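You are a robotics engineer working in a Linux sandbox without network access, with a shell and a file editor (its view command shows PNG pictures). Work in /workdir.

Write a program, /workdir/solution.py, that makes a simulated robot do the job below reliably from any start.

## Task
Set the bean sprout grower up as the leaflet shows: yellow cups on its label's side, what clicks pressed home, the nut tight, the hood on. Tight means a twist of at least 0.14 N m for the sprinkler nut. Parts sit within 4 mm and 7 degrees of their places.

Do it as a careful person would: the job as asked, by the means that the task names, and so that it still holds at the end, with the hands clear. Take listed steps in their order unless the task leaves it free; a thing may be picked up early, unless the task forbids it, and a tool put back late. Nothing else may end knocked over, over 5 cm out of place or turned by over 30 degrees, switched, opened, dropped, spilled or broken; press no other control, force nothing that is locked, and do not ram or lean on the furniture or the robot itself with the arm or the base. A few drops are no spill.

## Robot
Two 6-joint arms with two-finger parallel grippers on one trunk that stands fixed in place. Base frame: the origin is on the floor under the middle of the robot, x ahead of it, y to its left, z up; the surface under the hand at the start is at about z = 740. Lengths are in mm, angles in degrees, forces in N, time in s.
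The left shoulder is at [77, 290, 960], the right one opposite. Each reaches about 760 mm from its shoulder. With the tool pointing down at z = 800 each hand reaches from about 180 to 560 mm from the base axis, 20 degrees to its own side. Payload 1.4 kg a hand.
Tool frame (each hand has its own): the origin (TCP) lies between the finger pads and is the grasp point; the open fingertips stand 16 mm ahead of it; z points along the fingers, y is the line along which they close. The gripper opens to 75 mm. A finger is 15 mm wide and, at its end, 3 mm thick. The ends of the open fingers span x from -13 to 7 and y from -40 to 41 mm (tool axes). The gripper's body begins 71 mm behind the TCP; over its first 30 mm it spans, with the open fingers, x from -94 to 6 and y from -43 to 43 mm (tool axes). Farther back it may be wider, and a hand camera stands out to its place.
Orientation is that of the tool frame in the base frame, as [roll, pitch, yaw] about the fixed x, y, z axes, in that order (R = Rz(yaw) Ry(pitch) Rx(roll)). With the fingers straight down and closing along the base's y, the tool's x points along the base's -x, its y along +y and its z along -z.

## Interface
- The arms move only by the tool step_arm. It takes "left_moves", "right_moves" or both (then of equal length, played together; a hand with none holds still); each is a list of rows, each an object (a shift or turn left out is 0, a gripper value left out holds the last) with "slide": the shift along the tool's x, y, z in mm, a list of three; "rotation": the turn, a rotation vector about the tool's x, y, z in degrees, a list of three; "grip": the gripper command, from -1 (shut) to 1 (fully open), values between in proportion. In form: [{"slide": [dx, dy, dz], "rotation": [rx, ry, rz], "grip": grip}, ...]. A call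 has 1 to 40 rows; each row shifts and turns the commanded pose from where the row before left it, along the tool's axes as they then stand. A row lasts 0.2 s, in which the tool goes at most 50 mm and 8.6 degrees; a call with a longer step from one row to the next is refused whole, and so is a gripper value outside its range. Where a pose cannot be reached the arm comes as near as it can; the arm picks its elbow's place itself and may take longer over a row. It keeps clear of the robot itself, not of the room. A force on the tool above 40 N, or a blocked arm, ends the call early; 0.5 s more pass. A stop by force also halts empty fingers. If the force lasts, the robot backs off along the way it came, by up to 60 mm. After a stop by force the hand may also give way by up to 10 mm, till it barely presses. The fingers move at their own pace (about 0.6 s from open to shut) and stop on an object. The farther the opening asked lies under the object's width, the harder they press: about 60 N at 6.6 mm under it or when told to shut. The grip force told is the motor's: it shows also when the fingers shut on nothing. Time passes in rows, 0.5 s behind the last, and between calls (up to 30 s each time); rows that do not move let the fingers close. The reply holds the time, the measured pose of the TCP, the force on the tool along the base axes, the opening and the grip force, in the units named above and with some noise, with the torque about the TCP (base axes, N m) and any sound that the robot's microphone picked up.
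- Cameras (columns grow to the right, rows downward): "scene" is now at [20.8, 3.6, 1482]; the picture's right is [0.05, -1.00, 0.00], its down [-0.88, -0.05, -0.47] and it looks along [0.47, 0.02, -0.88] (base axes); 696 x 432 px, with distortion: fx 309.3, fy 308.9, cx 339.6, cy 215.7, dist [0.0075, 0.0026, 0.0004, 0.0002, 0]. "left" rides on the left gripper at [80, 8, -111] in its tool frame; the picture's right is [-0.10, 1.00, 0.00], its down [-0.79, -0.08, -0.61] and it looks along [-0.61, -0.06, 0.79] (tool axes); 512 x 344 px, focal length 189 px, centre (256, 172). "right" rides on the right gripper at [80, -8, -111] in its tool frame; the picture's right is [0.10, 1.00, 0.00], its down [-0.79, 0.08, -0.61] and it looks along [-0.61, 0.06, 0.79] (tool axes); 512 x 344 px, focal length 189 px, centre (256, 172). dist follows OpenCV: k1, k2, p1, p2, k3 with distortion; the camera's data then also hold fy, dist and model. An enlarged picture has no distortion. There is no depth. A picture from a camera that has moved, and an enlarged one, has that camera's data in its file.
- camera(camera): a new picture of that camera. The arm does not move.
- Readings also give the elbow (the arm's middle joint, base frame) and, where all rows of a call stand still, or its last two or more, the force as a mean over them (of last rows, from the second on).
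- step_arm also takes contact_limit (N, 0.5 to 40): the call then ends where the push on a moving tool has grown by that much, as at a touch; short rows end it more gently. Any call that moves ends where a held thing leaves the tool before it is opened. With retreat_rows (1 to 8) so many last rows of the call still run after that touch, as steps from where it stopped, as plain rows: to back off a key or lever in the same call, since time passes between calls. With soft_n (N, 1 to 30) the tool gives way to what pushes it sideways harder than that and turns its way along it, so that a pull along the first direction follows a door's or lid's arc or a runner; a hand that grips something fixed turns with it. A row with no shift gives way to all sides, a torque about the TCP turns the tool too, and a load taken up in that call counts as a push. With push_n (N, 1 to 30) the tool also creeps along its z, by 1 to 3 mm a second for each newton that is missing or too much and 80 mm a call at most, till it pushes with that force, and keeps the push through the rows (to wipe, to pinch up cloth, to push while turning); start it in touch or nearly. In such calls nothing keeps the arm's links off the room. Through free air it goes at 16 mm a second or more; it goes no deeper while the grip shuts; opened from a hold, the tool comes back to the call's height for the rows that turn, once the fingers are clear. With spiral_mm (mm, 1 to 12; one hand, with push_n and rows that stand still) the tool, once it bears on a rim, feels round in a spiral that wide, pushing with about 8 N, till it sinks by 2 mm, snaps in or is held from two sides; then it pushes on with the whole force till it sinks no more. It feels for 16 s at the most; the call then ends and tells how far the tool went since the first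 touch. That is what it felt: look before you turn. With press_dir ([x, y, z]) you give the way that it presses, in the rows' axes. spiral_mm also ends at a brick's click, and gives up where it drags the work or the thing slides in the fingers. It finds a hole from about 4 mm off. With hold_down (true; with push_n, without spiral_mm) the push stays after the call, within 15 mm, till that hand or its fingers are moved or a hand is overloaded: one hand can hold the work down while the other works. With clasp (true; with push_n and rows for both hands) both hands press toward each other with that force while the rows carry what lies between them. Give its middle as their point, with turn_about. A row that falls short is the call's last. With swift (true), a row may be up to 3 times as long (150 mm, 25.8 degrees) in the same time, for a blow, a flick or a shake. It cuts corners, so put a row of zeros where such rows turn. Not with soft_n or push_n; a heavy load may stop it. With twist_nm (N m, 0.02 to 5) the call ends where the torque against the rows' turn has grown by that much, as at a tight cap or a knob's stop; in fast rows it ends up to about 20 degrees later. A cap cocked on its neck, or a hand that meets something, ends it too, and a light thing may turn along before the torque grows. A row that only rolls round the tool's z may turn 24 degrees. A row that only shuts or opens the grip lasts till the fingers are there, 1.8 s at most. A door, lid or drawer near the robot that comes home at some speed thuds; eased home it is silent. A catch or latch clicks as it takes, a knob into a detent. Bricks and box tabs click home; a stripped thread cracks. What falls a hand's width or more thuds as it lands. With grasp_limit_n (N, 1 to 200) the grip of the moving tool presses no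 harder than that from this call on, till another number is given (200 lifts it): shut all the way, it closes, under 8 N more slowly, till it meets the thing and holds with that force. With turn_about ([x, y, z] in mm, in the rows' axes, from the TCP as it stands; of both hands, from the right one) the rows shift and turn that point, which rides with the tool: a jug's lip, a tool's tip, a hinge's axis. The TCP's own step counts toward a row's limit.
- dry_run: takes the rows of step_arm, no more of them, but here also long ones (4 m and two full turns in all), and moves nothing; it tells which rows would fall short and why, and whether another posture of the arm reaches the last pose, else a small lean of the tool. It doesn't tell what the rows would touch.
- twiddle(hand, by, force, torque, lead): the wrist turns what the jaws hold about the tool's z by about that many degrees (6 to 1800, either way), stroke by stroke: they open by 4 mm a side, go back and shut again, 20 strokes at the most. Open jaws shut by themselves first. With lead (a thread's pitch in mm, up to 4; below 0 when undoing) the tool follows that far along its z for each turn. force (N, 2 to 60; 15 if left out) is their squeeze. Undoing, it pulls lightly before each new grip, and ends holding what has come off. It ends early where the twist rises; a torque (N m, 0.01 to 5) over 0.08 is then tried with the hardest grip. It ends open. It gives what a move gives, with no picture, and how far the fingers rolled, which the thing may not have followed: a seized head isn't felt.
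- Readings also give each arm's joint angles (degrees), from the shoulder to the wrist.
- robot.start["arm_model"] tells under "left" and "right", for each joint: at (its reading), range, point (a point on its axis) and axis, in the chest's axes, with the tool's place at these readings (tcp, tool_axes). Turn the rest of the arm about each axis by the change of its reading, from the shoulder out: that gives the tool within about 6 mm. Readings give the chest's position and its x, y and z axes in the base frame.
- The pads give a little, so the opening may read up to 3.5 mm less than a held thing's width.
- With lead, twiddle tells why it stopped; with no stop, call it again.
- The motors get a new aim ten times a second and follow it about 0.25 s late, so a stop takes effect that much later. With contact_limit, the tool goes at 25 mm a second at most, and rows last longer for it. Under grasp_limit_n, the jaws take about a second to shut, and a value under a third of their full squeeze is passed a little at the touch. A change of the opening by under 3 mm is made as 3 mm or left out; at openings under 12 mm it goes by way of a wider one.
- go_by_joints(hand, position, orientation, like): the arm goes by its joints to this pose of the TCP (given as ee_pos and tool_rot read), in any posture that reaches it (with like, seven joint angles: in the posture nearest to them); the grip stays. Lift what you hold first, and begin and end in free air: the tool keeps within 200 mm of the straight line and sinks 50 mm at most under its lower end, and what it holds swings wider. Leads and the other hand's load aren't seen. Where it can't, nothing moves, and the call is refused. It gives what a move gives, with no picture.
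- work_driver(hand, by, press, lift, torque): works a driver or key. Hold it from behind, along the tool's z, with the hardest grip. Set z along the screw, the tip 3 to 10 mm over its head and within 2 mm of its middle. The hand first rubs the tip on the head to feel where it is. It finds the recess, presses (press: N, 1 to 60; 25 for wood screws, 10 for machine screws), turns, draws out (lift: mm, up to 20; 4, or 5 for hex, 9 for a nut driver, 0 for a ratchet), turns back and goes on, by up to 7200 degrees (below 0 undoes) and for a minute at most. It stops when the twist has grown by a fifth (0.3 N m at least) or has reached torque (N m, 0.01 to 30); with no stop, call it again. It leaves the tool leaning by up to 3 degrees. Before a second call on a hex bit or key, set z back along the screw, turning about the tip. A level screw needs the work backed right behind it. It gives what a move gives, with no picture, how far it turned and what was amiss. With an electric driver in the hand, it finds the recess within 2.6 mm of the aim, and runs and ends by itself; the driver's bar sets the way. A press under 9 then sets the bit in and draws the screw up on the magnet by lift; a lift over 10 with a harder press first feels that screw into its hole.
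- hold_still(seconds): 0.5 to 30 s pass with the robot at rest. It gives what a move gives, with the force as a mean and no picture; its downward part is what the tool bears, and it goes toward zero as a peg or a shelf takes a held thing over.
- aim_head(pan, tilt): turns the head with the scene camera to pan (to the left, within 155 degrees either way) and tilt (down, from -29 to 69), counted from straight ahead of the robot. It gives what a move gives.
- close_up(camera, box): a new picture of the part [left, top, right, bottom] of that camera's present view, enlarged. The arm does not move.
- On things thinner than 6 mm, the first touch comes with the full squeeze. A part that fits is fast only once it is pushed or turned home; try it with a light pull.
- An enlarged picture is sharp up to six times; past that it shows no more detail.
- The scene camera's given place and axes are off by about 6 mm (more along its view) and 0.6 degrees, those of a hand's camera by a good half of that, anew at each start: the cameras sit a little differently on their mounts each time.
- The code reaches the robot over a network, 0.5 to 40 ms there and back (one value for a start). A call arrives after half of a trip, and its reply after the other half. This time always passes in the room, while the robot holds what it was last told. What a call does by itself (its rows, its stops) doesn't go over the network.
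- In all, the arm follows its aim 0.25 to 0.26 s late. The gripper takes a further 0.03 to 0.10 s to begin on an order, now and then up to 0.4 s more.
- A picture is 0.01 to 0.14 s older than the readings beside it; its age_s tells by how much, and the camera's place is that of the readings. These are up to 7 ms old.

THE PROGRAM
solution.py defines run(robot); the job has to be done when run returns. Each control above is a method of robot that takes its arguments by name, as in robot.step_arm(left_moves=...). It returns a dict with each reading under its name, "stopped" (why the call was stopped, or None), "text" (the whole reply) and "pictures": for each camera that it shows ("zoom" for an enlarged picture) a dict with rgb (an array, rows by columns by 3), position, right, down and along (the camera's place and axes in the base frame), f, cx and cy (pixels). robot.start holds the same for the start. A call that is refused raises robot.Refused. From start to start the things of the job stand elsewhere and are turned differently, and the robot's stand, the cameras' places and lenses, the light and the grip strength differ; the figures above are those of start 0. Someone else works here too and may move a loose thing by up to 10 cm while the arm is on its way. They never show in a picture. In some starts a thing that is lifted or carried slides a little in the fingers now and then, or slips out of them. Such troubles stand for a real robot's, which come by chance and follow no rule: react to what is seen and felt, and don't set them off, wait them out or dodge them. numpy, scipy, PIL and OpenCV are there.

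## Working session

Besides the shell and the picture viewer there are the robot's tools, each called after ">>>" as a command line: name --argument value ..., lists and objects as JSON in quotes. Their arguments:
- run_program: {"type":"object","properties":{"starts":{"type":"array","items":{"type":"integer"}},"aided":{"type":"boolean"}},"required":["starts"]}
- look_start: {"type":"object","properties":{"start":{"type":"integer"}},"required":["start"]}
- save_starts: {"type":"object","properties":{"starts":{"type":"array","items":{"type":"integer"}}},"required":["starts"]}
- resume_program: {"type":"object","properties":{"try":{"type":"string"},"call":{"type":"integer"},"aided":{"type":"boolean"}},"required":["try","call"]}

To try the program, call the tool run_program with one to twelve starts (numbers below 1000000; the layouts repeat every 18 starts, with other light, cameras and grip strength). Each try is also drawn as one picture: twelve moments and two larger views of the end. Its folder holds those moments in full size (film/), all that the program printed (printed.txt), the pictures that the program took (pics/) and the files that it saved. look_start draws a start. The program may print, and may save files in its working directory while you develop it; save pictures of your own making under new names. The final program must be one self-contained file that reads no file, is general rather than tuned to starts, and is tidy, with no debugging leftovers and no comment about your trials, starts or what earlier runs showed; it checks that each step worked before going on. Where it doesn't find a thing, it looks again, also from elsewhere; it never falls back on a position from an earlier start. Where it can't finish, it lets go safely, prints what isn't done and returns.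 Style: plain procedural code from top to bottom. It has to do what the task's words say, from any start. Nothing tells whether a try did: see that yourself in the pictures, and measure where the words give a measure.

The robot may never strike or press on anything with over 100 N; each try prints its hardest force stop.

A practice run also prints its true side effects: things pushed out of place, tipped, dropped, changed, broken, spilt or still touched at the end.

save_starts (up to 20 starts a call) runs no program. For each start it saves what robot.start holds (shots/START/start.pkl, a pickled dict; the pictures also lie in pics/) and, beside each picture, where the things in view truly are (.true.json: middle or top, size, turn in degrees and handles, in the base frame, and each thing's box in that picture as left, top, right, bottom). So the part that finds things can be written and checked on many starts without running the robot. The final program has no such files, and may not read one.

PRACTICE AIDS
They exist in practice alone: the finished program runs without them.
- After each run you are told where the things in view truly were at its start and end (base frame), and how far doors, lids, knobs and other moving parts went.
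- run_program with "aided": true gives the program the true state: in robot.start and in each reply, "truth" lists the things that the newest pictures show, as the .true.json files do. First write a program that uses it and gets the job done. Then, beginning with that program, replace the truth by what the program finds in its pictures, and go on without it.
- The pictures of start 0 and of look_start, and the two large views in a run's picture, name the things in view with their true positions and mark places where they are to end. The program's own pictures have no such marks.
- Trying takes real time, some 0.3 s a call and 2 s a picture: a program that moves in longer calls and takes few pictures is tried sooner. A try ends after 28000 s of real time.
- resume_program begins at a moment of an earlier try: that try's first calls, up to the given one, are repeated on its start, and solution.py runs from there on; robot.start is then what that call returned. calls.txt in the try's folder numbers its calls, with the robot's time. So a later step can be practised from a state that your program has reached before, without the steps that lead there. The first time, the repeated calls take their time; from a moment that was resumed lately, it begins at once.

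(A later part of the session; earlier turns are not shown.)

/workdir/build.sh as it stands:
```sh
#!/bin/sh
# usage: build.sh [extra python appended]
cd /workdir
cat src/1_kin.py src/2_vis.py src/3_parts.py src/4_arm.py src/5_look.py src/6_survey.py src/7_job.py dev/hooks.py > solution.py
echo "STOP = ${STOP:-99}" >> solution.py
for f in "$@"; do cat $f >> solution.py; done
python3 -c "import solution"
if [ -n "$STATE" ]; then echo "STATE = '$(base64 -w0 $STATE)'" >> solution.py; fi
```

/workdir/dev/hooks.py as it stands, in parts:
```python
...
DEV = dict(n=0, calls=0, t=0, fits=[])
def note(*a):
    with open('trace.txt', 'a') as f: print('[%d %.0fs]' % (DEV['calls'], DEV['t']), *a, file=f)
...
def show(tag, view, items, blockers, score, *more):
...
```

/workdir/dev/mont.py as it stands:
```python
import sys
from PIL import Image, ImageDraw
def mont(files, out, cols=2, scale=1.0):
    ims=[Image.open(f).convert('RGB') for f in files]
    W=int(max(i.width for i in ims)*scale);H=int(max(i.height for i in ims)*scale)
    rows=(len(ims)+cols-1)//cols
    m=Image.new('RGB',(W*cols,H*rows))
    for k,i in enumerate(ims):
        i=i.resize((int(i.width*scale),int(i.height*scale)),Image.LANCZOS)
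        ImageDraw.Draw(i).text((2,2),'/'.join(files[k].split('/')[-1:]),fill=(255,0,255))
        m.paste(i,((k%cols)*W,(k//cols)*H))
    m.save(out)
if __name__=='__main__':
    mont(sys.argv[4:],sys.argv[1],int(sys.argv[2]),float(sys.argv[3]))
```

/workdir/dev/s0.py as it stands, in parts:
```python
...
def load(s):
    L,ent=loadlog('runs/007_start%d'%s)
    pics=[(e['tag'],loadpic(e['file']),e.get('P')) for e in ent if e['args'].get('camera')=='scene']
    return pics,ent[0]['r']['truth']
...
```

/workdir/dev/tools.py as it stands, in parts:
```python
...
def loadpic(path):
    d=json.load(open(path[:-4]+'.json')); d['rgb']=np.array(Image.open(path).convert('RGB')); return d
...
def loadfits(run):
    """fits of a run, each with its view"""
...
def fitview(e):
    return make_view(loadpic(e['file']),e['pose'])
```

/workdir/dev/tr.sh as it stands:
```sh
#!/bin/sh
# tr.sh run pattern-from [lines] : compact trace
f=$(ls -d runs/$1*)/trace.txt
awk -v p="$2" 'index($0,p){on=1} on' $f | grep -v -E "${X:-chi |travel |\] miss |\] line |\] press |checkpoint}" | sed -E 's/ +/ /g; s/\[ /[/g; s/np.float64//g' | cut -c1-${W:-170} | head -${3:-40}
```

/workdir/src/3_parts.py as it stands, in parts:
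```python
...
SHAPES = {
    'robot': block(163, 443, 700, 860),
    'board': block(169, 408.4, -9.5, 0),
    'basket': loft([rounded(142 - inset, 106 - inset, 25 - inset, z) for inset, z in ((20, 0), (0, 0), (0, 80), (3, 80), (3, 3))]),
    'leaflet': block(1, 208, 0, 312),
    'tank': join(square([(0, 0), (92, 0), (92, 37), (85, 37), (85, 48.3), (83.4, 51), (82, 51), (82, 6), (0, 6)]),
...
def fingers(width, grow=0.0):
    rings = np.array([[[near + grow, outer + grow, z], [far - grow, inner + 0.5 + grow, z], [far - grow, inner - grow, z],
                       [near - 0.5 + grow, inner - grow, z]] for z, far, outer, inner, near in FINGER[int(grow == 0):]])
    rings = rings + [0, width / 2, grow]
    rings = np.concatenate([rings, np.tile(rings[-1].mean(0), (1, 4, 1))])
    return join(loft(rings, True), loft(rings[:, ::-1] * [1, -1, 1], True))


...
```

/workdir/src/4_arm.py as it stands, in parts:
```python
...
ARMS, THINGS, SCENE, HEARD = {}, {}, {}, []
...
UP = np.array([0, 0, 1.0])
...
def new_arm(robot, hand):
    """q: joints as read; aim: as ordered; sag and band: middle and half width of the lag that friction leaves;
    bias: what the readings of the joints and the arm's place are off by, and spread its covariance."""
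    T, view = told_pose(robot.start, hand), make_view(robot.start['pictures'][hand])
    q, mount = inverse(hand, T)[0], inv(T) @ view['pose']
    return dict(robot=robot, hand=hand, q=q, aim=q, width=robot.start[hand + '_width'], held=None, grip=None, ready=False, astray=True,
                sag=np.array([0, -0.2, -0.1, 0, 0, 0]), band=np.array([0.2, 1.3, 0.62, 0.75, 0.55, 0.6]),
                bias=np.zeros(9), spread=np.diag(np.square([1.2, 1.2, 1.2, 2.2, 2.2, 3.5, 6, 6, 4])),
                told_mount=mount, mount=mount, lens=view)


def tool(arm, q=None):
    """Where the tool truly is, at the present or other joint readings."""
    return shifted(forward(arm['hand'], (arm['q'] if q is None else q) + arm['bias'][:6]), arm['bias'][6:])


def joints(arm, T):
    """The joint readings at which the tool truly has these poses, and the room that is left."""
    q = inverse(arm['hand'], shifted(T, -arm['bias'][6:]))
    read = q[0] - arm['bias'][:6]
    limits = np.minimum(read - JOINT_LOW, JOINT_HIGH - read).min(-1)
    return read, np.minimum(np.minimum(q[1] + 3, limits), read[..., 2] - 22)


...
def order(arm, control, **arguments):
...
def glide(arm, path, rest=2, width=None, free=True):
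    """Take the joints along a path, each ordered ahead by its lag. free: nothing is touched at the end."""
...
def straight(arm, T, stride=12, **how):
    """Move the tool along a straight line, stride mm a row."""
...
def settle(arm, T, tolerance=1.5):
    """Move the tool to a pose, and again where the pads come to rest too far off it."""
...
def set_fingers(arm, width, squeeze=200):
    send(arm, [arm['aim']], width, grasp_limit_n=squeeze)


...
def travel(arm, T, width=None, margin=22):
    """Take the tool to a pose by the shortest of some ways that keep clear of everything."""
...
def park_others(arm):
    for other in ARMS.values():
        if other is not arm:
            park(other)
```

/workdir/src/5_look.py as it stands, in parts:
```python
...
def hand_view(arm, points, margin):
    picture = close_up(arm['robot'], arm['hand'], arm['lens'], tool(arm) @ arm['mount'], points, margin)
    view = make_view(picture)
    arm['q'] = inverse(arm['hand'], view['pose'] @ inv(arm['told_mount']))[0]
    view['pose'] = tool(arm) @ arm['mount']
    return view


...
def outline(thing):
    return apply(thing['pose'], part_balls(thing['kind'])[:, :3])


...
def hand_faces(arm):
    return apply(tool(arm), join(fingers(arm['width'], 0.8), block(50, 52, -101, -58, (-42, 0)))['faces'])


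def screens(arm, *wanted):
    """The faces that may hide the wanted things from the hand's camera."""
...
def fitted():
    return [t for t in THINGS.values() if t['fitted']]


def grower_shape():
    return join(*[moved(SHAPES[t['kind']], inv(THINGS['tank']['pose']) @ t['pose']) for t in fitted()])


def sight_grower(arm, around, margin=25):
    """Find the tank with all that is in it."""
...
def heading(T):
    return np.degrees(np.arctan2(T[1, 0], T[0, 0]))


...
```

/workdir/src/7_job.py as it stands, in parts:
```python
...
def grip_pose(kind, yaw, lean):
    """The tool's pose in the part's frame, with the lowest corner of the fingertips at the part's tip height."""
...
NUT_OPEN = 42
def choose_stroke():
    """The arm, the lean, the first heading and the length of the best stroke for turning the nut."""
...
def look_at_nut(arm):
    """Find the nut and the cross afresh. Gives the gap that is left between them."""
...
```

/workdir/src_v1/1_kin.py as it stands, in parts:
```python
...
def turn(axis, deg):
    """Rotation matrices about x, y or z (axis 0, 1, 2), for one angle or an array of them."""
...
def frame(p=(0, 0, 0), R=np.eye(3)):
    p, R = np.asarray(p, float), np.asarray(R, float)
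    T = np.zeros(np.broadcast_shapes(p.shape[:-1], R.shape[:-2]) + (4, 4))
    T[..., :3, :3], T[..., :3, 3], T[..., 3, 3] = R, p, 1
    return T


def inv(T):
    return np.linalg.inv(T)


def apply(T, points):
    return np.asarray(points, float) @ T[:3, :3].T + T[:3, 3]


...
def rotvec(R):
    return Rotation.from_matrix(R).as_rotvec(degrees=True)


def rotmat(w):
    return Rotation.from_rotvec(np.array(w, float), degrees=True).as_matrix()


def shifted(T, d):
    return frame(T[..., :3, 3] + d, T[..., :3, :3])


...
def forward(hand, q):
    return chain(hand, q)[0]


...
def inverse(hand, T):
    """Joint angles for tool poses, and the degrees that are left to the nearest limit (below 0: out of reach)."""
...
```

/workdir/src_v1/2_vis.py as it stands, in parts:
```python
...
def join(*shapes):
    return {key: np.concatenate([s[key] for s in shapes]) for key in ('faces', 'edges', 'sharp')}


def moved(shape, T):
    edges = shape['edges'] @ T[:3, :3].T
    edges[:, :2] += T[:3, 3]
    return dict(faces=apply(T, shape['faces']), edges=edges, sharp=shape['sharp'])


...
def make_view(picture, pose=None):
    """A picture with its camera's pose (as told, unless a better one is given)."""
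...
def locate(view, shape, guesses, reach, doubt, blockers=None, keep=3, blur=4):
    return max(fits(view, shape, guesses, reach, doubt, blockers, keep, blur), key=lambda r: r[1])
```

>>> resume_program --try "029_start16" --call 588

```text
start 16: the program ran to its end; ended at 929 s after 48 calls; force stops 0; side effects: none; picture: runs/031_start16/film.png
truly, at the start (base frame, mm): cup deck middle [530.0, 275.0, 764.0], turned -90.0 degrees; soybean cup middle [428.0, 451.0, 776.0], turned 107.0 degrees; bean weight middle [292.0, 229.0, 762.0], turned 5.0 degrees; soybean cup middle [375.0, -108.0, 776.0], turned -118.0 degrees; bean weight middle [329.0, 147.0, 764.0], turned 135.0 degrees; mung bean cup middle [355.0, -200.0, 776.0], turned -90.0 degrees; bean weight middle [395.0, 60.0, 764.0], turned 100.0 degrees; mung bean cup middle [396.0, 346.0, 776.0], turned -118.0 degrees; bean weight middle [355.0, -26.0, 764.0], turned -90.0 degrees; sprinkler cross middle [355.0, -305.0, 762.0], turned -90.0 degrees; smoked hood middle [530.0, -172.0, 813.0], turned -90.0 degrees; drain cap middle [571.0, -322.0, 759.0], turned -36.0 degrees; water pump middle [745.0, 306.0, 755.0], turned -147.0 degrees; riser pipe middle [500.0, 412.0, 802.0], turned -90.0 degrees; sprinkler nut middle [524.0, -345.0, 756.0], turned -99.0 degrees; grey sprouter board middle [470.0, 50.0, 754.0], turned -90.0 degrees
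truly, at the end (base frame, mm): cup deck middle [530.0, 51.0, 804.0], turned -90.0 degrees; soybean cup middle [489.0, 92.0, 809.0], turned 66.0 degrees; bean weight middle [492.0, 12.0, 837.0], turned -93.0 degrees; soybean cup middle [490.0, 12.0, 809.0], turned -98.0 degrees; bean weight middle [490.0, 91.0, 837.0], turned 140.0 degrees; mung bean cup middle [571.0, 10.0, 809.0], turned -57.0 degrees; bean weight middle [572.0, 9.0, 837.0], turned 115.0 degrees; mung bean cup middle [570.0, 91.0, 809.0], turned -97.0 degrees; bean weight middle [570.0, 92.0, 837.0], turned -60.0 degrees; sprinkler cross middle [531.0, 50.0, 862.0], turned -88.0 degrees; smoked hood middle [530.0, -172.0, 813.0], turned -90.0 degrees; riser pipe middle [530.0, 50.0, 829.0], turned -130.0 degrees; sprinkler nut middle [530.0, 50.0, 882.0], turned -48.0 degrees; sprouter tank middle [530.0, 50.0, 774.0], turned -90.0 degrees; grey sprouter board middle [470.0, 50.0, 754.0], turned -90.0 degrees; sprouter leaflet middle [770.0, 11.0, 873.0], turned -93.0 degrees
nut: out of the left arm's reach
```

```bash
cd /workdir && cat runs/031*/trace.txt | cut -c1-220 | grep -v -E "chi|travel"
```

```text
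[588 0s] ===== nut
[591 878s] v001 sight 0.53 [ 0.67 -1.03 -0.85] [ 0.15 -0.03 -0.14] [2.99 3.04 2.74 0.49 0.51 0.68]
[591 878s] bias [  0.69   0.67  -0.38  -2.6   -1.54  -4.05 -16.48  -4.95   3.29] [0.3  0.4  0.64 0.48 0.32 0.43 1.55 1.95 1.95] [ 0.1   0.11 -0.44  0.07  0.04  0.16] [0.16 1.21 0.69 0.74 0.67 0.61]
[593 881s] DRY 25 [-32.37  57.2   33.76  72.56  25.92  56.65] score 0.49 [ 1.25  1.8  -0.23] [-0.04  0.27  0.23] lag [ 0.29  2.01 -1.21  1.37  1.02  0.94]
[595 883s] DRY 6 [-31.19  49.8   51.23  57.68  19.39  37.33] score 0.52 [0.84 1.49 0.46] [-0.17  0.32  0.35] lag [ 0.36 -1.84  0.8  -0.8  -0.85 -0.78]
[597 885s] DRY -12 [-29.38  44.8   59.54  49.43   9.52  18.63] score 0.51 [0.72 0.79 0.46] [-0.06  0.44  0.12] lag [ 0.24 -1.73  0.53 -0.74 -0.56 -0.79]
[599 887s] DRY -31 [-27.58  43.54  61.37  47.88  -0.4    0.4 ] score 0.51 [1.02 0.7  0.2 ] [-0.39  0.53 -0.19] lag [ 0.27 -1.46 -1.19  0.66 -0.75 -0.51]
[601 890s] DRY -50 [-25.72  44.5   58.54  50.99 -10.44 -17.52] score 0.55 [ 0.57  0.7  -0.56] [-0.3   0.57 -0.17] lag [ 0.23  2.14 -2.17  1.6  -0.7  -0.58]
[603 892s] DRY -68 [-24.07  50.7   47.37  62.04 -19.03 -36.83] score 0.54 [ 0.04  0.38 -0.62] [-0.2   0.51 -0.02] lag [ 0.1   2.13 -2.21  1.33 -0.72 -0.35]
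[603 892s] TROUBLE out of the left arm's reach
[603 892s] ===== nut
[604 892s] v002 scenetank 0.54 [ 0.34  0.84 -0.27] [-0.03  0.02  0.14]
[604 892s] v003 placed 0.50 [ 0.14 -0.8   0.69] [-0.35  0.11  1.03]
[606 892s] v004 hood 0.80 [ 529.01 -174.19  749.17] tilt 0 depth -0.2
[608 892s] stock missing [] tank [527, 47, 774] 0; cap [527, -1, 765] 0; deck [527, 48, 804] 0; green cup [568, 89, 809] 0; green cup' [567, 7, 809] 0; yellow cup [488, 9, 809] 0; yellow cup' [487, 88, 809] 0; riser [528
[610 898s] v005 sight 0.51 [-0.61 -0.89  0.35] [ 0.27  0.42 -0.15] [2.89 2.95 2.67 0.48 0.5  0.68]
[610 898s] bias [  0.73   0.63  -0.3   -2.69  -1.49  -3.91 -16.57  -4.6    3.07] [0.29 0.41 0.65 0.5  0.32 0.43 1.57 1.94 1.96] [-0.03 -0.1  -0.4   0.02  0.11  0.15] [0.18 1.37 0.78 0.8  0.76 0.63]
[612 901s] DRY 31 [-34.2   56.71  36.21  71.79  32.59  63.45] score 0.48 [ 0.73  2.12 -0.18] [0.1  0.08 0.57] lag [ 0.29  1.91 -1.57  1.34  0.9   0.85]
[614 903s] DRY 11 [-32.55  46.07  58.3   51.28  24.26  41.2 ] score 0.51 [ 1.11  2.08 -0.33] [-0.02 -0.03  0.32] lag [ 0.23 -1.74  0.67 -0.77 -0.55 -0.71]
[616 906s] DRY -9 [-30.44  40.12  69.04  40.08  12.86  20.78] score 0.52 [ 0.9   1.88 -0.3 ] [-0.18  0.01  0.26] lag [ 0.38 -1.65  0.46 -0.72 -0.53 -0.62]
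[618 908s] DRY -30 [-27.6   38.52  71.98  36.82   0.22   1.62] score 0.54 [ 1.07  1.49 -0.68] [-0.45  0.18  0.01] lag [ 0.27 -1.46  0.06 -0.33 -0.76 -0.39]
[620 910s] DRY -50 [-25.13  40.57  67.54  42.12 -12.37 -17.01] score 0.56 [ 0.47  1.55 -1.49] [-0.4   0.35  0.11] lag [ 0.4   1.51 -1.23  0.68 -1.01 -0.79]
[622 913s] DRY -70 [-22.67  46.91  55.87  54.23 -23.71 -38.15] score 0.58 [-0.08  1.53 -1.67] [-0.3   0.34  0.14] lag [ 0.14  1.39 -0.99  0.64 -0.83 -0.49]
[624 915s] DRY -90 [-21.43  65.15  24.6   81.47 -31.01 -61.32] score 0.24 [-14.99   1.79 -11.31] [-0.07  0.18 -0.25] lag [ 0.17  0.48 -3.29  1.07 -0.84 -0.4 ]
[626 917s] DRY -70 [-22.48  43.88  59.33  51.56 -23.78 -37.98] score 0.25 [ 19.7    7.09 -13.93] [-0.25  0.81 -0.2 ] lag [-0.53  0.43 -2.48  1.16  0.8   0.73]
[628 919s] DRY -50 [-24.68  40.42  67.73  41.36 -12.91 -17.5 ] score 0.57 [-1.09 -0.75 -0.57] [-0.48  0.08  0.01] lag [-0.58 -1.3  -0.09 -0.25  0.83  0.96]
[630 922s] DRY -30 [-27.54  38.51  71.57  36.93   0.03   2.04] score 0.55 [-0.29 -0.63 -0.72] [-0.51  0.1  -0.17] lag [-0.46 -1.51  0.24 -0.35  0.74  0.65]
[632 924s] DRY -9 [-30.28  39.66  68.96  40.12  12.84  20.61] score 0.57 [-0.5  -0.43 -1.01] [-0.17 -0.12  0.32] lag [-0.44  1.37 -1.14  0.76  0.88  0.92]
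[634 926s] DRY 11 [-32.66  44.95  59.38  50.35  24.52  41.  ] score 0.54 [-0.37 -0.51 -0.86] [ 0.07 -0.25  0.14] lag [-0.33  1.39 -1.25  1.11  0.75  0.88]
[636 928s] DRY 31 [-34.08  57.09  35.93  72.13  32.57  63.73] score 0.49 [-0.79 -0.99 -0.01] [ 0.05 -0.28  0.22] lag [-0.38  1.56 -1.27  1.08  0.89  0.74]
```

```bash
cd /workdir && cat > dev/x1.py <<'EOF'

def tighten():
    arm, lean, first, length = choose_stroke()
    park_others(arm)
    start = grip_pose('nut', first - 18, lean)
    travel(arm, frame(THINGS['nut']['pose'][:3, 3]) @ start @ frame([0, 0, -40]), NUT_OPEN)
    sight_grower(arm, outline(THINGS['tank']))
    straight(arm, frame(THINGS['nut']['pose'][:3, 3] + 4 * UP) @ start)
    look_at_nut(arm)
    nut = THINGS['nut']['pose']
    middle, yaw = nut[:3, 3] + 1.2 * UP, first - (first - heading(nut)) % 36
    end = first - length
    angles = np.linspace(0, yaw - end, 2 + int((yaw - end) / 7))
    poses = frame(middle) @ grip_pose('nut', yaw - angles, lean + 0 * angles)
    settle(arm, poses[0])
    set_fingers(arm, 0, 25)
    path = joints(arm, poses)[0]
    for k in range(1, len(poses), 2):
        glide(arm, path[k:k + 2], rest=0, free=False)
        P = poses[min(k + 1, len(poses) - 1)]
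        view = hand_view(arm, outline(THINGS['cross']), 6)
        N, score, _ = locate(view, SHAPES['nut'], [nut @ frame([0, 0, z], turn(2, a)) for a in (0, 9, 18, 27) for z in (0, -8, -16)], 12, [4, 4, 4, 0.3, 0.3, 6], hand_faces(arm), 4, 5)
        show('nut', view, [(SHAPES['nut'], N)], hand_faces(arm), score)
        note('SEG', arm['q'], 'off', tool(arm)[:3, 3] - P[:3, 3], 'aimoff', tool(arm, arm['aim'])[:3, 3] - P[:3, 3], 'nut', N[:3, 3] - nut[:3, 3], DEV['reply'][arm['hand'] + '_wrist_force'], 'lag', arm['aim'] - arm['q'])
    set_fingers(arm, NUT_OPEN)
    raise SystemExit
def advance(step, done):
    try: tighten()
    except SystemExit: done[step] = 1
def clear_hands(): pass
EOF
STOP=14 STATE=runs/029_start16/state_0588_nuton.pkl ./build.sh dev/x1.py
```

```text
(no output)
```

>>> resume_program --try "029_start16" --call 588

```text
start 16: the program ran to its end; ended at 895 s after 24 calls; force stops 0; side effects: none; picture: runs/032_start16/film.png
truly, at the start (base frame, mm): cup deck middle [530.0, 275.0, 764.0], turned -90.0 degrees; soybean cup middle [428.0, 451.0, 776.0], turned 107.0 degrees; bean weight middle [292.0, 229.0, 762.0], turned 5.0 degrees; soybean cup middle [375.0, -108.0, 776.0], turned -118.0 degrees; bean weight middle [329.0, 147.0, 764.0], turned 135.0 degrees; mung bean cup middle [355.0, -200.0, 776.0], turned -90.0 degrees; bean weight middle [395.0, 60.0, 764.0], turned 100.0 degrees; mung bean cup middle [396.0, 346.0, 776.0], turned -118.0 degrees; bean weight middle [355.0, -26.0, 764.0], turned -90.0 degrees; sprinkler cross middle [355.0, -305.0, 762.0], turned -90.0 degrees; smoked hood middle [530.0, -172.0, 813.0], turned -90.0 degrees; drain cap middle [571.0, -322.0, 759.0], turned -36.0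 degrees; water pump middle [745.0, 306.0, 755.0], turned -147.0 degrees; riser pipe middle [500.0, 412.0, 802.0], turned -90.0 degrees; sprinkler nut middle [524.0, -345.0, 756.0], turned -99.0 degrees; grey sprouter board middle [470.0, 50.0, 754.0], turned -90.0 degrees
truly, at the end (base frame, mm): cup deck middle [530.0, 51.0, 804.0], turned -90.0 degrees; soybean cup middle [489.0, 92.0, 809.0], turned 66.0 degrees; bean weight middle [492.0, 12.0, 837.0], turned -93.0 degrees; soybean cup middle [490.0, 12.0, 809.0], turned -98.0 degrees; bean weight middle [490.0, 91.0, 837.0], turned 140.0 degrees; mung bean cup middle [571.0, 10.0, 809.0], turned -57.0 degrees; bean weight middle [572.0, 9.0, 837.0], turned 115.0 degrees; mung bean cup middle [570.0, 91.0, 809.0], turned -97.0 degrees; bean weight middle [570.0, 92.0, 837.0], turned -60.0 degrees; sprinkler cross middle [531.0, 50.0, 862.0], turned -93.0 degrees; smoked hood middle [530.0, -172.0, 813.0], turned -90.0 degrees; riser pipe middle [530.0, 50.0, 829.0], turned -135.0 degrees; sprinkler nut middle [530.0, 50.0, 882.0], turned -141.0 degrees; sprouter tank middle [530.0, 50.0, 774.0], turned -90.0 degrees; grey sprouter board middle [470.0, 50.0, 754.0], turned -90.0 degrees; sprouter leaflet middle [770.0, 11.0, 873.0], turned -93.0 degrees
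```

```bash
cd /workdir && cat runs/032*/trace.txt | cut -c1-250 | grep -v -E "chi|travel"; python3 dev/mont.py /tmp/m.png 3 0.5 runs/032*/v00[4-9]*.jpg
```

```text
[588 0s] ===== nut
[591 878s] v001 sight 0.54 [ 0.04 -1.01 -0.78] [0.15 0.16 0.25] [3.   3.04 2.74 0.49 0.51 0.68]
[593 881s] v002 nut 0.76 [ 1.11  1.25 -0.44] 6.571615351862484
[593 881s] v003 cross 0.58 [0.01 0.19 0.47] 91.76836477137343
[594 883s] miss [ 1.23 -0.78  3.42]
[595 884s] miss [ 1.09 -0.55  1.52]
[596 885s] miss [ 1.26 -0.04  0.4 ]
[599 888s] v004 nut 0.77
[599 888s] SEG [-29.76  45.78  61.97  47.04  12.84  25.03] off [-1.1   0.86 -0.93] aimoff [ 2.39  0.32 10.46] nut [-0.69  1.    1.  ] [5.6, -4.7, 1.5] lag [ 0.31 -1.66  0.94 -1.5  -1.02 -1.81]
[601 889s] v005 nut 0.75
[601 889s] SEG [-28.46  44.51  64.46  44.1    5.85  12.16] off [-0.65  1.05 -1.01] aimoff [ 2.4   0.39 10.59] nut [0.02 0.96 0.76] [3.8, -3.2, 1.4] lag [ 0.3  -1.75  1.08 -1.5  -1.16 -1.86]
[603 890s] v006 nut 0.81
[603 890s] SEG [-27.09  44.25  65.09  43.53  -1.45  -0.42] off [-0.99  1.44 -1.71] aimoff [ 0.22  1.51 -5.18] nut [-0.3   1.27  0.05] [-0.7, -0.1, 0.5] lag [ 0.27  0.89 -0.89  0.5  -1.19 -2.03]
[605 891s] v007 nut 0.74
[605 891s] SEG [-25.69  44.84  64.04  44.89  -8.79 -13.22] off [-0.85  1.78 -1.67] aimoff [ 0.22  1.48 -5.07] nut [ 0.18  0.93 -0.14] [-5.2, 2.5, -0.3] lag [ 0.16  1.61 -2.37  1.95 -0.99 -2.15]
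[607 892s] v008 nut 0.75
[607 892s] SEG [-24.44  47.48  58.96  50.44 -15.42 -26.62] off [-0.49  2.39 -1.63] aimoff [ 0.17  1.44 -4.96] nut [0.06 1.76 0.12] [-5.8, 1.4, 0.5] lag [ 0.07  1.79 -2.71  2.25 -0.9  -2.13]
[609 893s] v009 nut 0.74
[609 893s] SEG [-23.57  52.44  49.34  60.04 -20.61 -40.65] off [ 0.01  2.63 -1.62] aimoff [ 0.05  1.41 -4.88] nut [ 0.5   1.86 -0.02] [-5.4, 1.6, -0.3] lag [ 0.15  1.67 -2.43  1.98 -1.23 -2.16]
[611 894s] v010 nut 0.43
[611 894s] SEG [-23.07  63.03  31.74  76.95 -24.1  -55.5 ] off [ -9.26   6.82 -17.34] aimoff [-0.24  1.44 -4.87] nut [ -9.29   4.44 -17.15] [-5.9, 1.4, -0.6] lag [ 0.34  0.42 -3.13  0.27 -1.88 -2.12]
```

View /tmp/m.png

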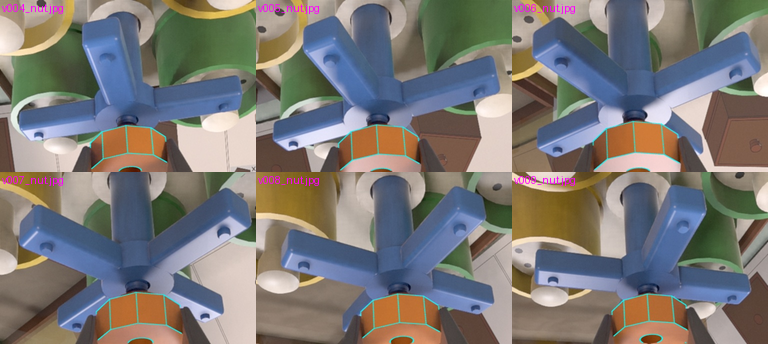

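```bash
cd /workdir && python3 dev/mont.py /tmp/m.png 2 0.9 runs/032*/v009*.jpg runs/032*/v010*.jpg; tail -8 runs/032*/calls.txt | cut -c1-260; ls runs/032*/pics | tail -3; cat runs/032*/pics/$(ls runs/032*/pics | grep json | grep -v true | tail -1) | head -c 700
```

```text
605 891.0 s close_up
606 892.1 s step_arm
607 892.1 s close_up
608 893.2 s step_arm
609 893.2 s close_up
610 894.4 s step_arm
611 894.4 s close_up
612 895.5 s step_arm
665_zoom.png
667_zoom.json
667_zoom.png
{"position": [518.8, 186.0, 943.5], "right": [0.9959, 0.0552, -0.0717], "down": [0.089, -0.4528, 0.8872], "along": [0.0166, -0.8899, -0.4558], "f": 784.4, "cx": 179.3, "cy": 290.1, "age_s": 0.046}
```

View /tmp/m.png

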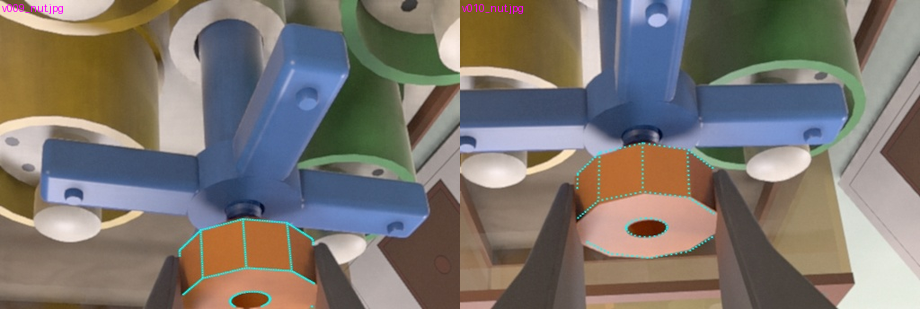

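```bash
cd /workdir && cat dev/env.py; cat > /tmp/a.py <<'EOF'
import os; os.chdir('/workdir')
exec(open('dev/env.py').read())
import glob,json
np.set_printoptions(precision=2,suppress=True,linewidth=200)
for run,ns in (('032_start16',(8,9,10)),):
  F=loadfits('runs/'+run)
  for e in F:
    if e['n'] in ns:
        v=fitview(e)
        T0=e['things']['tank'][1]
        sh=join(*[moved(SHAPES[k],inv(T0)@P) for k,P,f in e['things'].values() if f and k!='nut'])
        a=e['arms']['left']
        bl=apply(a['tool'], fingers(a['width'],0.8)['faces'])
        rng=np.random.default_rng(0)
        c=e['things']['cross'][1][:3,3]
        gs=[frame(c+d[:3],rotmat(d[3:]))@frame(-c)@T0 for d in rng.normal(size=(40,6))*[6,6,10,2,2,2]]
        T,s,_=locate(v,sh,gs,25,[10,10,10,4,4,4],bl,8,5)
        true=T0@inv(T)@a['tool']
        print(e['n'],round(s,2),(true[:3,3]-a['tool'][:3,3]),rotvec(true[:3,:3]@a['tool'][:3,:3].T), inverse('left',shifted(true,[16.5,5,-3.3]))[0]-inverse('left',shifted(a['tool'],[16.5,5,-3.3]))[0])
EOF
python3 /tmp/a.py
```

```text
import sys
for f in ('src/1_kin.py','src/2_vis.py','src/3_parts.py','dev/tools.py'):
    s=open('/workdir/'+f).read()
    if f.endswith('2_vis.py'): s=s.replace("    return points[keep], unit(step[keep])","    view['dbg']=index[keep],share[keep]\n    return points[keep], unit(step[keep])")
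    exec(s)Traceback (most recent call last):
  File "/tmp/a.py", line 8, in <module>
    if e['n'] in ns:
       ~^^^^^
TypeError: 'int' object is not subscriptable
```

```bash
cd /workdir && grep -n -A12 "def loadfits\|def fitview" dev/tools.py | head -40; sed -i 's/for e in F:/for e in F.values():/' /tmp/a.py; python3 /tmp/a.py
```

```text
93:def loadfits(run):
94-    """fits of a run, each with its view"""
95-    F=[];f=open(run+'/fits.pkl','rb')
96-    while True:
97-        try: F.append(pickle.load(f))
98-        except EOFError: break
99-    calls=[int(l.split()[0]) for l in open(run+'/calls.txt') if l.split() and l.split()[-1]=='close_up']
100-    files=sorted(glob.glob(run+'/pics/*_zoom.png'),key=lambda f:int(os.path.basename(f).split('_')[0]))
101-    m=dict(zip(calls[::-1],files[::-1]))
102-    for e in F:
103-        c=max(k for k in m if k<=e['call']); e['file']=m[c]
104-    return {e['n']:e for e in F}
105:def fitview(e):
106-    return make_view(loadpic(e['file']),e['pose'])
8 0.4 [-2.06 -0.37  1.71] [1.3  0.02 2.99] [-0.75 -0.55  0.43 -0.12  2.68  2.98]
9 0.33 [-0.09 -2.42  1.34] [3.22 1.04 1.41] [-1.15  3.73 -7.95  5.86  3.25  1.66]
10 0.38 [ 9.17  0.22 18.22] [-6.28 -0.82  3.46] [ 2.07 -4.33  5.65 -5.77 -5.1   2.95]
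```

```bash
cd /workdir && cat > /tmp/a.py <<'EOF'
import os; os.chdir('/workdir')
exec(open('dev/env.py').read())
import glob,json
np.set_printoptions(precision=2,suppress=True,linewidth=200)
run='runs/031_start16'
S=pickle.load(open('runs/029_start16/state_0588_nuton.pkl','rb'))
A=S['arms']['left']; bias=np.array([0.73,0.63,-0.3,-2.69,-1.49,-3.91,-16.57,-4.6,3.07])
calls=[int(l.split()[0]) for l in open(run+'/calls.txt') if l.split() and l.split()[-1]=='close_up']
files=sorted(glob.glob(run+'/pics/*_zoom.png'),key=lambda f:int(os.path.basename(f).split('_')[0]))
m=dict(zip(calls[::-1],files[::-1]))
T0=S['things']['tank']['pose']
sh=join(*[moved(SHAPES[t['kind']],inv(T0)@t['pose']) for t in S['things'].values() if t['fitted']])
ims=[]
for c in (622,624,626,628):
    v=make_view(loadpic(m[c])); q=inverse('left',v['pose']@inv(A['told_mount']))[0]
    tl=shifted(forward('left',q+bias[:6]),bias[6:]); v['pose']=tl@A['mount']
    bl=apply(tl, fingers(42,0.8)['faces'])
    rng=np.random.default_rng(0); cc=S['things']['cross']['pose'][:3,3]
    gs=[frame(cc+d[:3],rotmat(d[3:]))@frame(-cc)@T0 for d in rng.normal(size=(60,6))*[8,8,10,2,2,2]]
    T,s,_=locate(v,sh,gs,30,[10,10,10,4,4,4],bl,8,5)
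    true=T0@inv(T)@tl
    print(c,q,round(s,2),(true[:3,3]-tl[:3,3]),rotvec(true[:3,:3]@tl[:3,:3].T), inverse('left',shifted(true,-bias[6:]))[0]-q-bias[:6], json.load(open(m[c].replace('.png','.json')))['age_s'])
    ims.append(m[c])
os.system('python3 dev/mont.py /tmp/m.png 2 0.7 '+' '.join(ims))
EOF
python3 /tmp/a.py; sed -n '620,628p' runs/031_start16/calls.txt
```

```text
622 [-22.67  46.91  55.87  54.23 -23.71 -38.15] 0.55 [-0.37 -0.17  1.77] [-0.16 -0.51 -0.22] [-0.03 -0.68  0.93 -0.69 -0.05 -0.21] 0.037
624 [-21.43  65.15  24.6   81.47 -31.01 -61.32] 0.32 [27.   -8.75 24.09] [-3.47 -0.09  0.24] [  1.08   3.94 -10.54   5.43  -3.33  -0.2 ] 0.043
626 [-22.48  43.88  59.33  51.56 -23.78 -37.98] 0.53 [-16.06   9.4  -22.23] [ 0.97  3.03 -0.19] [ 0.42 -1.35  6.46 -1.72 -0.46 -0.5 ] 0.036
628 [-24.68  40.42  67.73  41.36 -12.91 -17.5 ] 0.55 [1.01 1.89 0.63] [ 0.02 -0.2  -0.05] [ 0.23 -0.12  0.1  -0.08 -0.06 -0.29] 0.056
620 910.4 s close_up
621 912.7 s step_arm
622 912.7 s close_up
623 915.0 s step_arm
624 915.0 s close_up
625 917.3 s step_arm
626 917.3 s close_up
627 919.4 s step_arm
628 919.4 s close_up
```

```bash
cd /workdir && cat > dev/x1.py <<'EOF'

def tighten():
    arm, lean, first, length = choose_stroke()
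    park_others(arm)
    start = grip_pose('nut', first - 18, lean)
    travel(arm, frame(THINGS['nut']['pose'][:3, 3]) @ start @ frame([0, 0, -40]), NUT_OPEN)
    sight_grower(arm, outline(THINGS['tank']))
    for yaw in (-30, -60, -85, -60):
        T = frame(THINGS['nut']['pose'][:3, 3] + 15 * UP) @ grip_pose('nut', yaw, lean)
        straight(arm, T)
        note('AIM', arm['aim'], forward('left', arm['aim'])[:3, 3])
        for k in range(4 if yaw != -30 else 1):
            r = DEV['reply']
            note('READ', r['left_joint angles'], r['left_ee_pos'], arm['q'], r['left_wrist_force'])
            tank = THINGS['tank']
            view = hand_view(arm, outline(tank), 10)
            T, score, _ = locate(view, grower_shape(), [tank['pose'] @ frame(d) for d in ([0,0,0],[0,0,-10],[0,0,10])], 35, [8, 8, 8, 2, 2, 2], screens(arm, *fitted()))
            D = T @ inv(tank['pose']); n = THINGS['nut']['pose'][:3, 3]
            note('DRY %.0f' % yaw, arm['q'], 'score %.2f' % score, apply(D, n) - n, rotvec(D[:3, :3]))
            order(arm, 'hold_still', seconds=0.5)
    raise SystemExit
def advance(step, done):
    try: tighten()
    except SystemExit: done[step] = 1
def clear_hands(): pass
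EOF
STOP=14 STATE=runs/029_start16/state_0588_nuton.pkl ./build.sh dev/x1.py
```

```text
(no output)
```

>>> resume_program --try "029_start16" --call 588

```text
start 16: the program ran to its end; ended at 908 s after 33 calls; force stops 0; side effects: none; picture: runs/033_start16/film.png
truly, at the start (base frame, mm): cup deck middle [530.0, 275.0, 764.0], turned -90.0 degrees; soybean cup middle [428.0, 451.0, 776.0], turned 107.0 degrees; bean weight middle [292.0, 229.0, 762.0], turned 5.0 degrees; soybean cup middle [375.0, -108.0, 776.0], turned -118.0 degrees; bean weight middle [329.0, 147.0, 764.0], turned 135.0 degrees; mung bean cup middle [355.0, -200.0, 776.0], turned -90.0 degrees; bean weight middle [395.0, 60.0, 764.0], turned 100.0 degrees; mung bean cup middle [396.0, 346.0, 776.0], turned -118.0 degrees; bean weight middle [355.0, -26.0, 764.0], turned -90.0 degrees; sprinkler cross middle [355.0, -305.0, 762.0], turned -90.0 degrees; smoked hood middle [530.0, -172.0, 813.0], turned -90.0 degrees; drain cap middle [571.0, -322.0, 759.0], turned -36.0 degrees; water pump middle [745.0, 306.0, 755.0], turned -147.0 degrees; riser pipe middle [500.0, 412.0, 802.0], turned -90.0 degrees; sprinkler nut middle [524.0, -345.0, 756.0], turned -99.0 degrees; grey sprouter board middle [470.0, 50.0, 754.0], turned -90.0 degrees
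truly, at the end (base frame, mm): cup deck middle [530.0, 51.0, 804.0], turned -90.0 degrees; soybean cup middle [489.0, 92.0, 809.0], turned 66.0 degrees; bean weight middle [492.0, 12.0, 837.0], turned -93.0 degrees; soybean cup middle [490.0, 12.0, 809.0], turned -98.0 degrees; bean weight middle [490.0, 91.0, 837.0], turned 140.0 degrees; mung bean cup middle [571.0, 10.0, 809.0], turned -57.0 degrees; bean weight middle [572.0, 9.0, 837.0], turned 115.0 degrees; mung bean cup middle [570.0, 91.0, 809.0], turned -97.0 degrees; bean weight middle [570.0, 92.0, 837.0], turned -60.0 degrees; sprinkler cross middle [530.0, 51.0, 862.0], turned -82.0 degrees; smoked hood middle [530.0, -172.0, 813.0], turned -90.0 degrees; riser pipe middle [530.0, 50.0, 829.0], turned -130.0 degrees; sprinkler nut middle [530.0, 50.0, 882.0], turned -48.0 degrees; sprouter tank middle [530.0, 50.0, 774.0], turned -90.0 degrees; grey sprouter board middle [470.0, 50.0, 754.0], turned -90.0 degrees; sprouter leaflet middle [770.0, 11.0, 873.0], turned -93.0 degrees
```

```bash
cd /workdir && cat runs/033*/trace.txt | cut -c1-250 | grep -v -E "chi|travel" | sed -E 's/ +/ /g'
```

```text
[588 0s] ===== nut
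[591 878s] v001 sight 0.55 [ 1.46 -1.61 -1.04] [-0.09 -0.35 0.02] [3. 3.04 2.74 0.49 0.51 0.68]
[592 882s] AIM [-27.41 44.81 62.05 44.95 -0.6 1.12] [532.01 52.5 901.2 ]
[592 882s] READ [27.6, 43.5, 0.0, 63.0, 45.6, 90.0, 1.7] [527.1, 54.6, 907.1] [-27.6 43.39 63.11 45.48 0.04 1.77] [-4.6, 2.4, -0.6]
[593 882s] DRY -30 [-27.59 43.19 63.56 45.16 0.08 1.78] score 0.51 [ 1.11 0.33 -0.53] [-0.14 0.89 -0.39]
[595 886s] AIM [-24.65 49.28 53.71 55.36 -16.11 -28.36] [526.33 57.47 898.83]
[595 886s] READ [24.9, 48.0, 0.0, 54.5, 54.9, 74.7, -27.8] [525.8, 57.3, 906.2] [-24.9 47.9 54.62 54.85 -15.32 -27.87] [-6.5, 2.6, -1.7]
[596 886s] DRY -60 [-24.83 47.45 55.5 54.23 -15.3 -27.8 ] score 0.53 [ 0.27 0.63 -0.4 ] [-0.06 0.75 -0.21]
[597 887s] READ [24.9, 48.0, 0.0, 54.4, 54.9, 74.7, -27.9] [525.9, 57.4, 906.2] [-24.89 47.92 54.59 54.87 -15.32 -27.88] [-6.5, 2.4, -1.6]
[598 887s] DRY -60 [-24.82 47.45 55.49 54.25 -15.32 -27.84] score 0.55 [ 0.38 0.49 -0.54] [-0.03 0.83 -0.17]
[599 889s] READ [24.9, 48.0, 0.0, 54.4, 54.9, 74.7, -27.9] [526.0, 57.4, 906.3] [-24.88 47.95 54.51 54.92 -15.32 -27.89] [-6.7, 3.1, -1.1]
[600 889s] DRY -60 [-24.81 47.46 55.47 54.25 -15.32 -27.85] score 0.56 [ 0.29 0.66 -0.42] [-0.02 0.78 -0.19]
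[601 890s] READ [24.9, 48.0, 0.0, 54.4, 54.9, 74.7, -27.9] [526.1, 57.5, 906.3] [-24.85 47.85 54.72 54.73 -15.38 -27.9 ] [-6.1, 2.7, -0.9]
[602 890s] DRY -60 [-24.8 47.48 55.44 54.25 -15.32 -27.85] score 0.53 [ 0.36 0.6 -0.57] [-0.1 0.86 -0.2 ]
[604 894s] AIM [-23.05 63.27 26.5 78.57 -25.47 -55.22] [527.53 58.85 900.09]
[604 894s] READ [23.4, 61.5, 0.0, 27.0, 77.2, 65.4, -54.4] [531.4, 56.1, 913.2] [-23.4 61.24 27.57 76.97 -24.59 -54.36] [0.2, -1.4, 0.8]
[605 894s] DRY -85 [-23.26 60.22 29.6 75.77 -24.68 -54.43] score 0.44 [-3.39 0.2 -9.92] [0.17 1.33 1.01]
[606 896s] READ [23.4, 61.5, 0.0, 27.1, 77.4, 65.4, -54.5] [530.6, 56.5, 912.2] [-23.38 61.1 28.05 76.88 -24.63 -54.47] [0.2, 0.2, 0.9]
[607 896s] DRY -85 [-23.24 60.45 29.29 76.16 -24.71 -54.47] score 0.50 [ 1.96 -0.23 0.03] [-0.25 0.84 -0.23]
[608 897s] READ [23.4, 61.5, 0.0, 27.2, 77.4, 65.3, -54.7] [530.6, 56.5, 912.1] [-23.38 61.29 27.69 77.14 -24.68 -54.69] [0.5, 0.1, 1.0]
[609 897s] DRY -85 [-23.23 60.31 29.63 76.02 -24.79 -54.68] score 0.49 [1.45 0.24 0.24] [ 0.01 0.78 -0.01]
[610 898s] READ [23.4, 61.6, 0.0, 27.2, 77.4, 65.3, -54.7] [530.6, 56.7, 911.9] [-23.36 61.08 28.15 76.85 -24.66 -54.61] [-0.1, 0.2, 0.9]
[611 898s] DRY -85 [-23.22 60.34 29.62 76.04 -24.8 -54.69] score 0.48 [ 1.56 -0.14 -0.13] [-0.11 0.77 -0.19]
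[613 902s] AIM [-24.93 47.34 55. 54.55 -14.85 -27.17] [526.09 57.88 909.27]
[613 902s] READ [24.4, 49.0, 0.0, 56.1, 55.4, 74.4, -28.0] [518.3, 64.6, 887.8] [-24.45 48.88 56.47 55.17 -15.55 -27.97] [-0.1, -0.3, -1.8]
[614 902s] DRY -60 [-24.34 48.57 56.96 54.83 -15.63 -28.02] score 0.46 [-0.9 -0.13 2.42] [-0.72 -0.23 0.14]
[615 903s] READ [24.4, 49.0, 0.0, 55.9, 55.3, 74.4, -27.9] [519.7, 63.9, 889.1] [-24.44 48.95 56.1 55.14 -15.6 -27.92] [1.4, -0.1, -1.9]
[616 903s] DRY -60 [-24.38 48.53 56.78 54.76 -15.6 -27.9 ] score 0.46 [-1.64 0.02 1.69] [-0.72 0.06 0.09]
[617 905s] READ [24.5, 49.0, 0.0, 55.9, 55.3, 74.4, -27.9] [519.8, 63.8, 889.4] [-24.47 48.92 56.09 55.13 -15.5 -27.88] [1.4, 0.9, -1.0]
[618 905s] DRY -60 [-24.41 48.5 56.78 54.74 -15.59 -27.89] score 0.46 [-0.87 -2.12 1.17] [-0.12 0.52 -0.34]
[619 906s] READ [24.5, 49.0, 0.0, 55.9, 55.3, 74.4, -27.9] [519.7, 63.6, 889.6] [-24.47 48.82 56.24 55.01 -15.58 -27.95] [0.7, 0.3, -1.8]
[620 906s] DRY -60 [-24.41 48.49 56.74 54.73 -15.59 -27.9 ] score 0.45 [-0.59 -2.23 0.92] [ 0.05 0.72 -0.35]
```

```bash
cd /workdir && cat runs/029_start4/printed.txt | head -20; W=170 X="chi |travel |\] miss |checkpoint|\] line |\] press " dev/tr.sh 029_start4 "===== cross" 70
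```

```text
near right weight: no hand can take the weight
Not done: cross, nut, hood
[384 508s] ===== cross
[384 508s] grip left cross lean -35 yaw 0 0 cost inf inf inf
[384 508s] grip right cross lean -35 yaw 0 0 cost inf inf inf
[384 508s] move left cross 183 (np.int64(35), -10, np.int64(45), 12, (173.47487670213064)) [408.61 363.38 775.75]
[384 508s] move right cross 173 (np.int64(0), -10, np.int64(10), 12, (141.6020555660059)) [324.56 -366.15 770.09]
[386 518s] v173 sight 0.79 [-1.76 -2.49 6.26] [-0.17 0.38 1.23] [4.62 3.77 4.41 1.1 1.1 2.06]
[388 519s] v174 near 0.74 [0.07 0.06 0.42] [4.47 -1.63 1.78]
[393 525s] width 10.9
[395 526s] v175 load 0.79 [-1.6 -0.05 0.1 ] [0.03 -0.09 0.13] [0.13 0.12 0.42 0.42 0.7 0.16] 10.9 51.0
[402 538s] v176 cross 0.78 [300.31 -358.27 739.73] tilt 0 depth -2.7
[402 538s] ===== cross
[402 538s] grip left cross lean -35 yaw 0 0 cost inf inf inf
[402 538s] grip right cross lean -35 yaw 0 0 cost inf inf inf
[402 538s] move left cross inf None None
[402 538s] move right cross 176 (np.int64(0), -10, np.int64(10), 12, (144.8274631853104)) [324.56 -366.15 770.09]
[404 541s] v177 sight 0.79 [-0.32 -0.7 -3.14] [0.58 0.87 -0.19] [3.82 4.77 4.39 1.15 1.11 2.08]
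[406 543s] v178 near 0.78 [0.75 -0.45 -0.05] [-3.23 -1.25 -6.11]
[408 545s] width 10.9
[410 547s] v179 load 0.84 [0.36 -0.04 -0.39] [0.07 0.21 -0.07] [0.12 0.11 0.41 0.41 0.68 0.16] 10.9 50.8
[417 555s] v180 cross 0.80 [295.28 -359.93 740.05] tilt 0 depth -2.7
[417 555s] ===== cross
[417 555s] grip left cross lean -35 yaw 0 0 cost inf inf inf
[417 555s] grip right cross lean -35 yaw 0 0 cost inf inf inf
[417 555s] move left cross inf None None
[417 555s] move right cross 170 (np.int64(0), -10, np.int64(10), 12, (138.36123332580127)) [324.56 -366.15 770.09]
[419 558s] v181 sight 0.81 [-0.18 -0.58 -2.87] [0.29 0.92 -0.08] [3.8 4.49 4.44 1.18 1.13 2.1 ]
[421 560s] v182 near 0.77 [1.35 -0.35 -0.2 ] [-2.73 -3.08 -5.09]
[423 562s] width 11.0
[425 564s] v183 load 0.83 [0.35 -0.04 -0.47] [-0.2 0.34 0.37] [0.14 0.12 0.42 0.46 0.7 0.17] 11.0 50.6
[432 572s] v184 cross 0.81 [297.24 -359.74 739.84] tilt 0 depth -2.1
[432 572s] ===== cross
[432 572s] grip left cross lean -35 yaw 0 0 cost inf inf inf
[432 572s] grip right cross lean -35 yaw 0 0 cost inf inf inf
[432 572s] move left cross inf None None
[432 572s] move right cross 174 (np.int64(0), -10, np.int64(10), 12, (142.5123189876133)) [324.56 -366.15 770.09]
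[434 575s] v185 sight 0.81 [-0.49 0.16 -1.74] [0.54 0.72 -0.1 ] [3.79 4.43 4.48 1.19 1.14 2.12]
[436 577s] v186 near 0.77 [1.28 -0.45 -0.36] [-1.91 -1.88 -7.02]
[438 580s] width 10.9
[440 581s] v187 load 0.82 [0.37 -0.05 -0.16] [-0.05 -0.03 0.29] [0.13 0.12 0.44 0.46 0.73 0.18] 10.9 50.8
[447 590s] v188 cross 0.80 [296.41 -359.89 740.08] tilt 0 depth -2.1
[447 590s] ===== cross
[447 590s] grip left cross lean -35 yaw 0 0 cost inf inf inf
[447 590s] grip right cross lean -35 yaw 0 0 cost inf inf inf
[447 590s] move left cross inf None None
[447 590s] move right cross 169 (np.int64(0), -10, np.int64(10), 12, (137.690011224607)) [324.56 -366.15 770.09]
[449 592s] v189 sight 0.80 [0.85 0. -2. ] [0.47 0.89 0.09] [3.79 4.41 4.5 1.2 1.14 2.13]
[451 594s] v190 near 0.78 [0.5 -0.5 -0.08] [-1.01 -1.63 -5.78]
[454 598s] width 10.9
[456 599s] v191 load 0.81 [-0.07 -0.09 -0.18] [-0.24 -0.07 -0.3 ] [0.14 0.13 0.42 0.48 0.68 0.18] 10.9 51.4
[463 608s] v192 cross 0.82 [298.21 -360.23 740.3 ] tilt 0 depth -1.4
[463 608s] ===== cross
[463 608s] grip left cross lean -35 yaw 0 0 cost inf inf inf
[463 608s] grip right cross lean -35 yaw 0 0 cost inf inf inf
[463 608s] move left cross inf None None
[463 608s] move right cross 165 (np.int64(0), -10, np.int64(10), 12, (133.47786882177692)) [324.56 -366.15 770.09]
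[465 611s] v193 sight 0.79 [-0.52 0.3 -1.54] [0.18 0.51 -0.14] [3.79 4.4 4.52 1.2 1.15 2.15]
[467 613s] v194 near 0.80 [0.9 -0.54 -0.2 ] [-2.32 -1.16 -7.27]
[470 616s] width 10.9
[472 618s] v195 load 0.82 [0.47 -0.06 -0.18] [-0.09 0.05 -0.09] [0.13 0.11 0.45 0.47 0.75 0.17] 10.9 50.7
[479 626s] v196 cross 0.81 [297.82 -359.04 740.23] tilt 0 depth -1.4
[479 626s] ===== cross
[479 626s] grip left cross lean -35 yaw 0 0 cost inf inf inf
[479 626s] grip right cross lean -35 yaw 0 0 cost inf inf inf
[479 626s] move left cross inf None None
[479 626s] move right cross 166 (np.int64(0), -10, np.int64(10), 12, (134.78564797213704)) [324.56 -366.15 770.09]
[481 629s] v197 sight 0.79 [0.94 0.66 -1.23] [0.47 0.86 0.1 ] [3.78 4.4 4.53 1.2 1.15 2.15]
[483 631s] v198 near 0.80 [0.3 -0.75 0.08] [-1.07 -0.8 -7.23]
[485 634s] width 10.9
[487 635s] v199 load 0.82 [0.51 -0.09 0.11] [-0.35 -0.2 -0.22] [0.13 0.12 0.45 0.49 0.79 0.18] 10.9 51.6
[494 643s] v200 cross 0.80 [298.69 -359.45 740.21] tilt 0 depth -0.8
```

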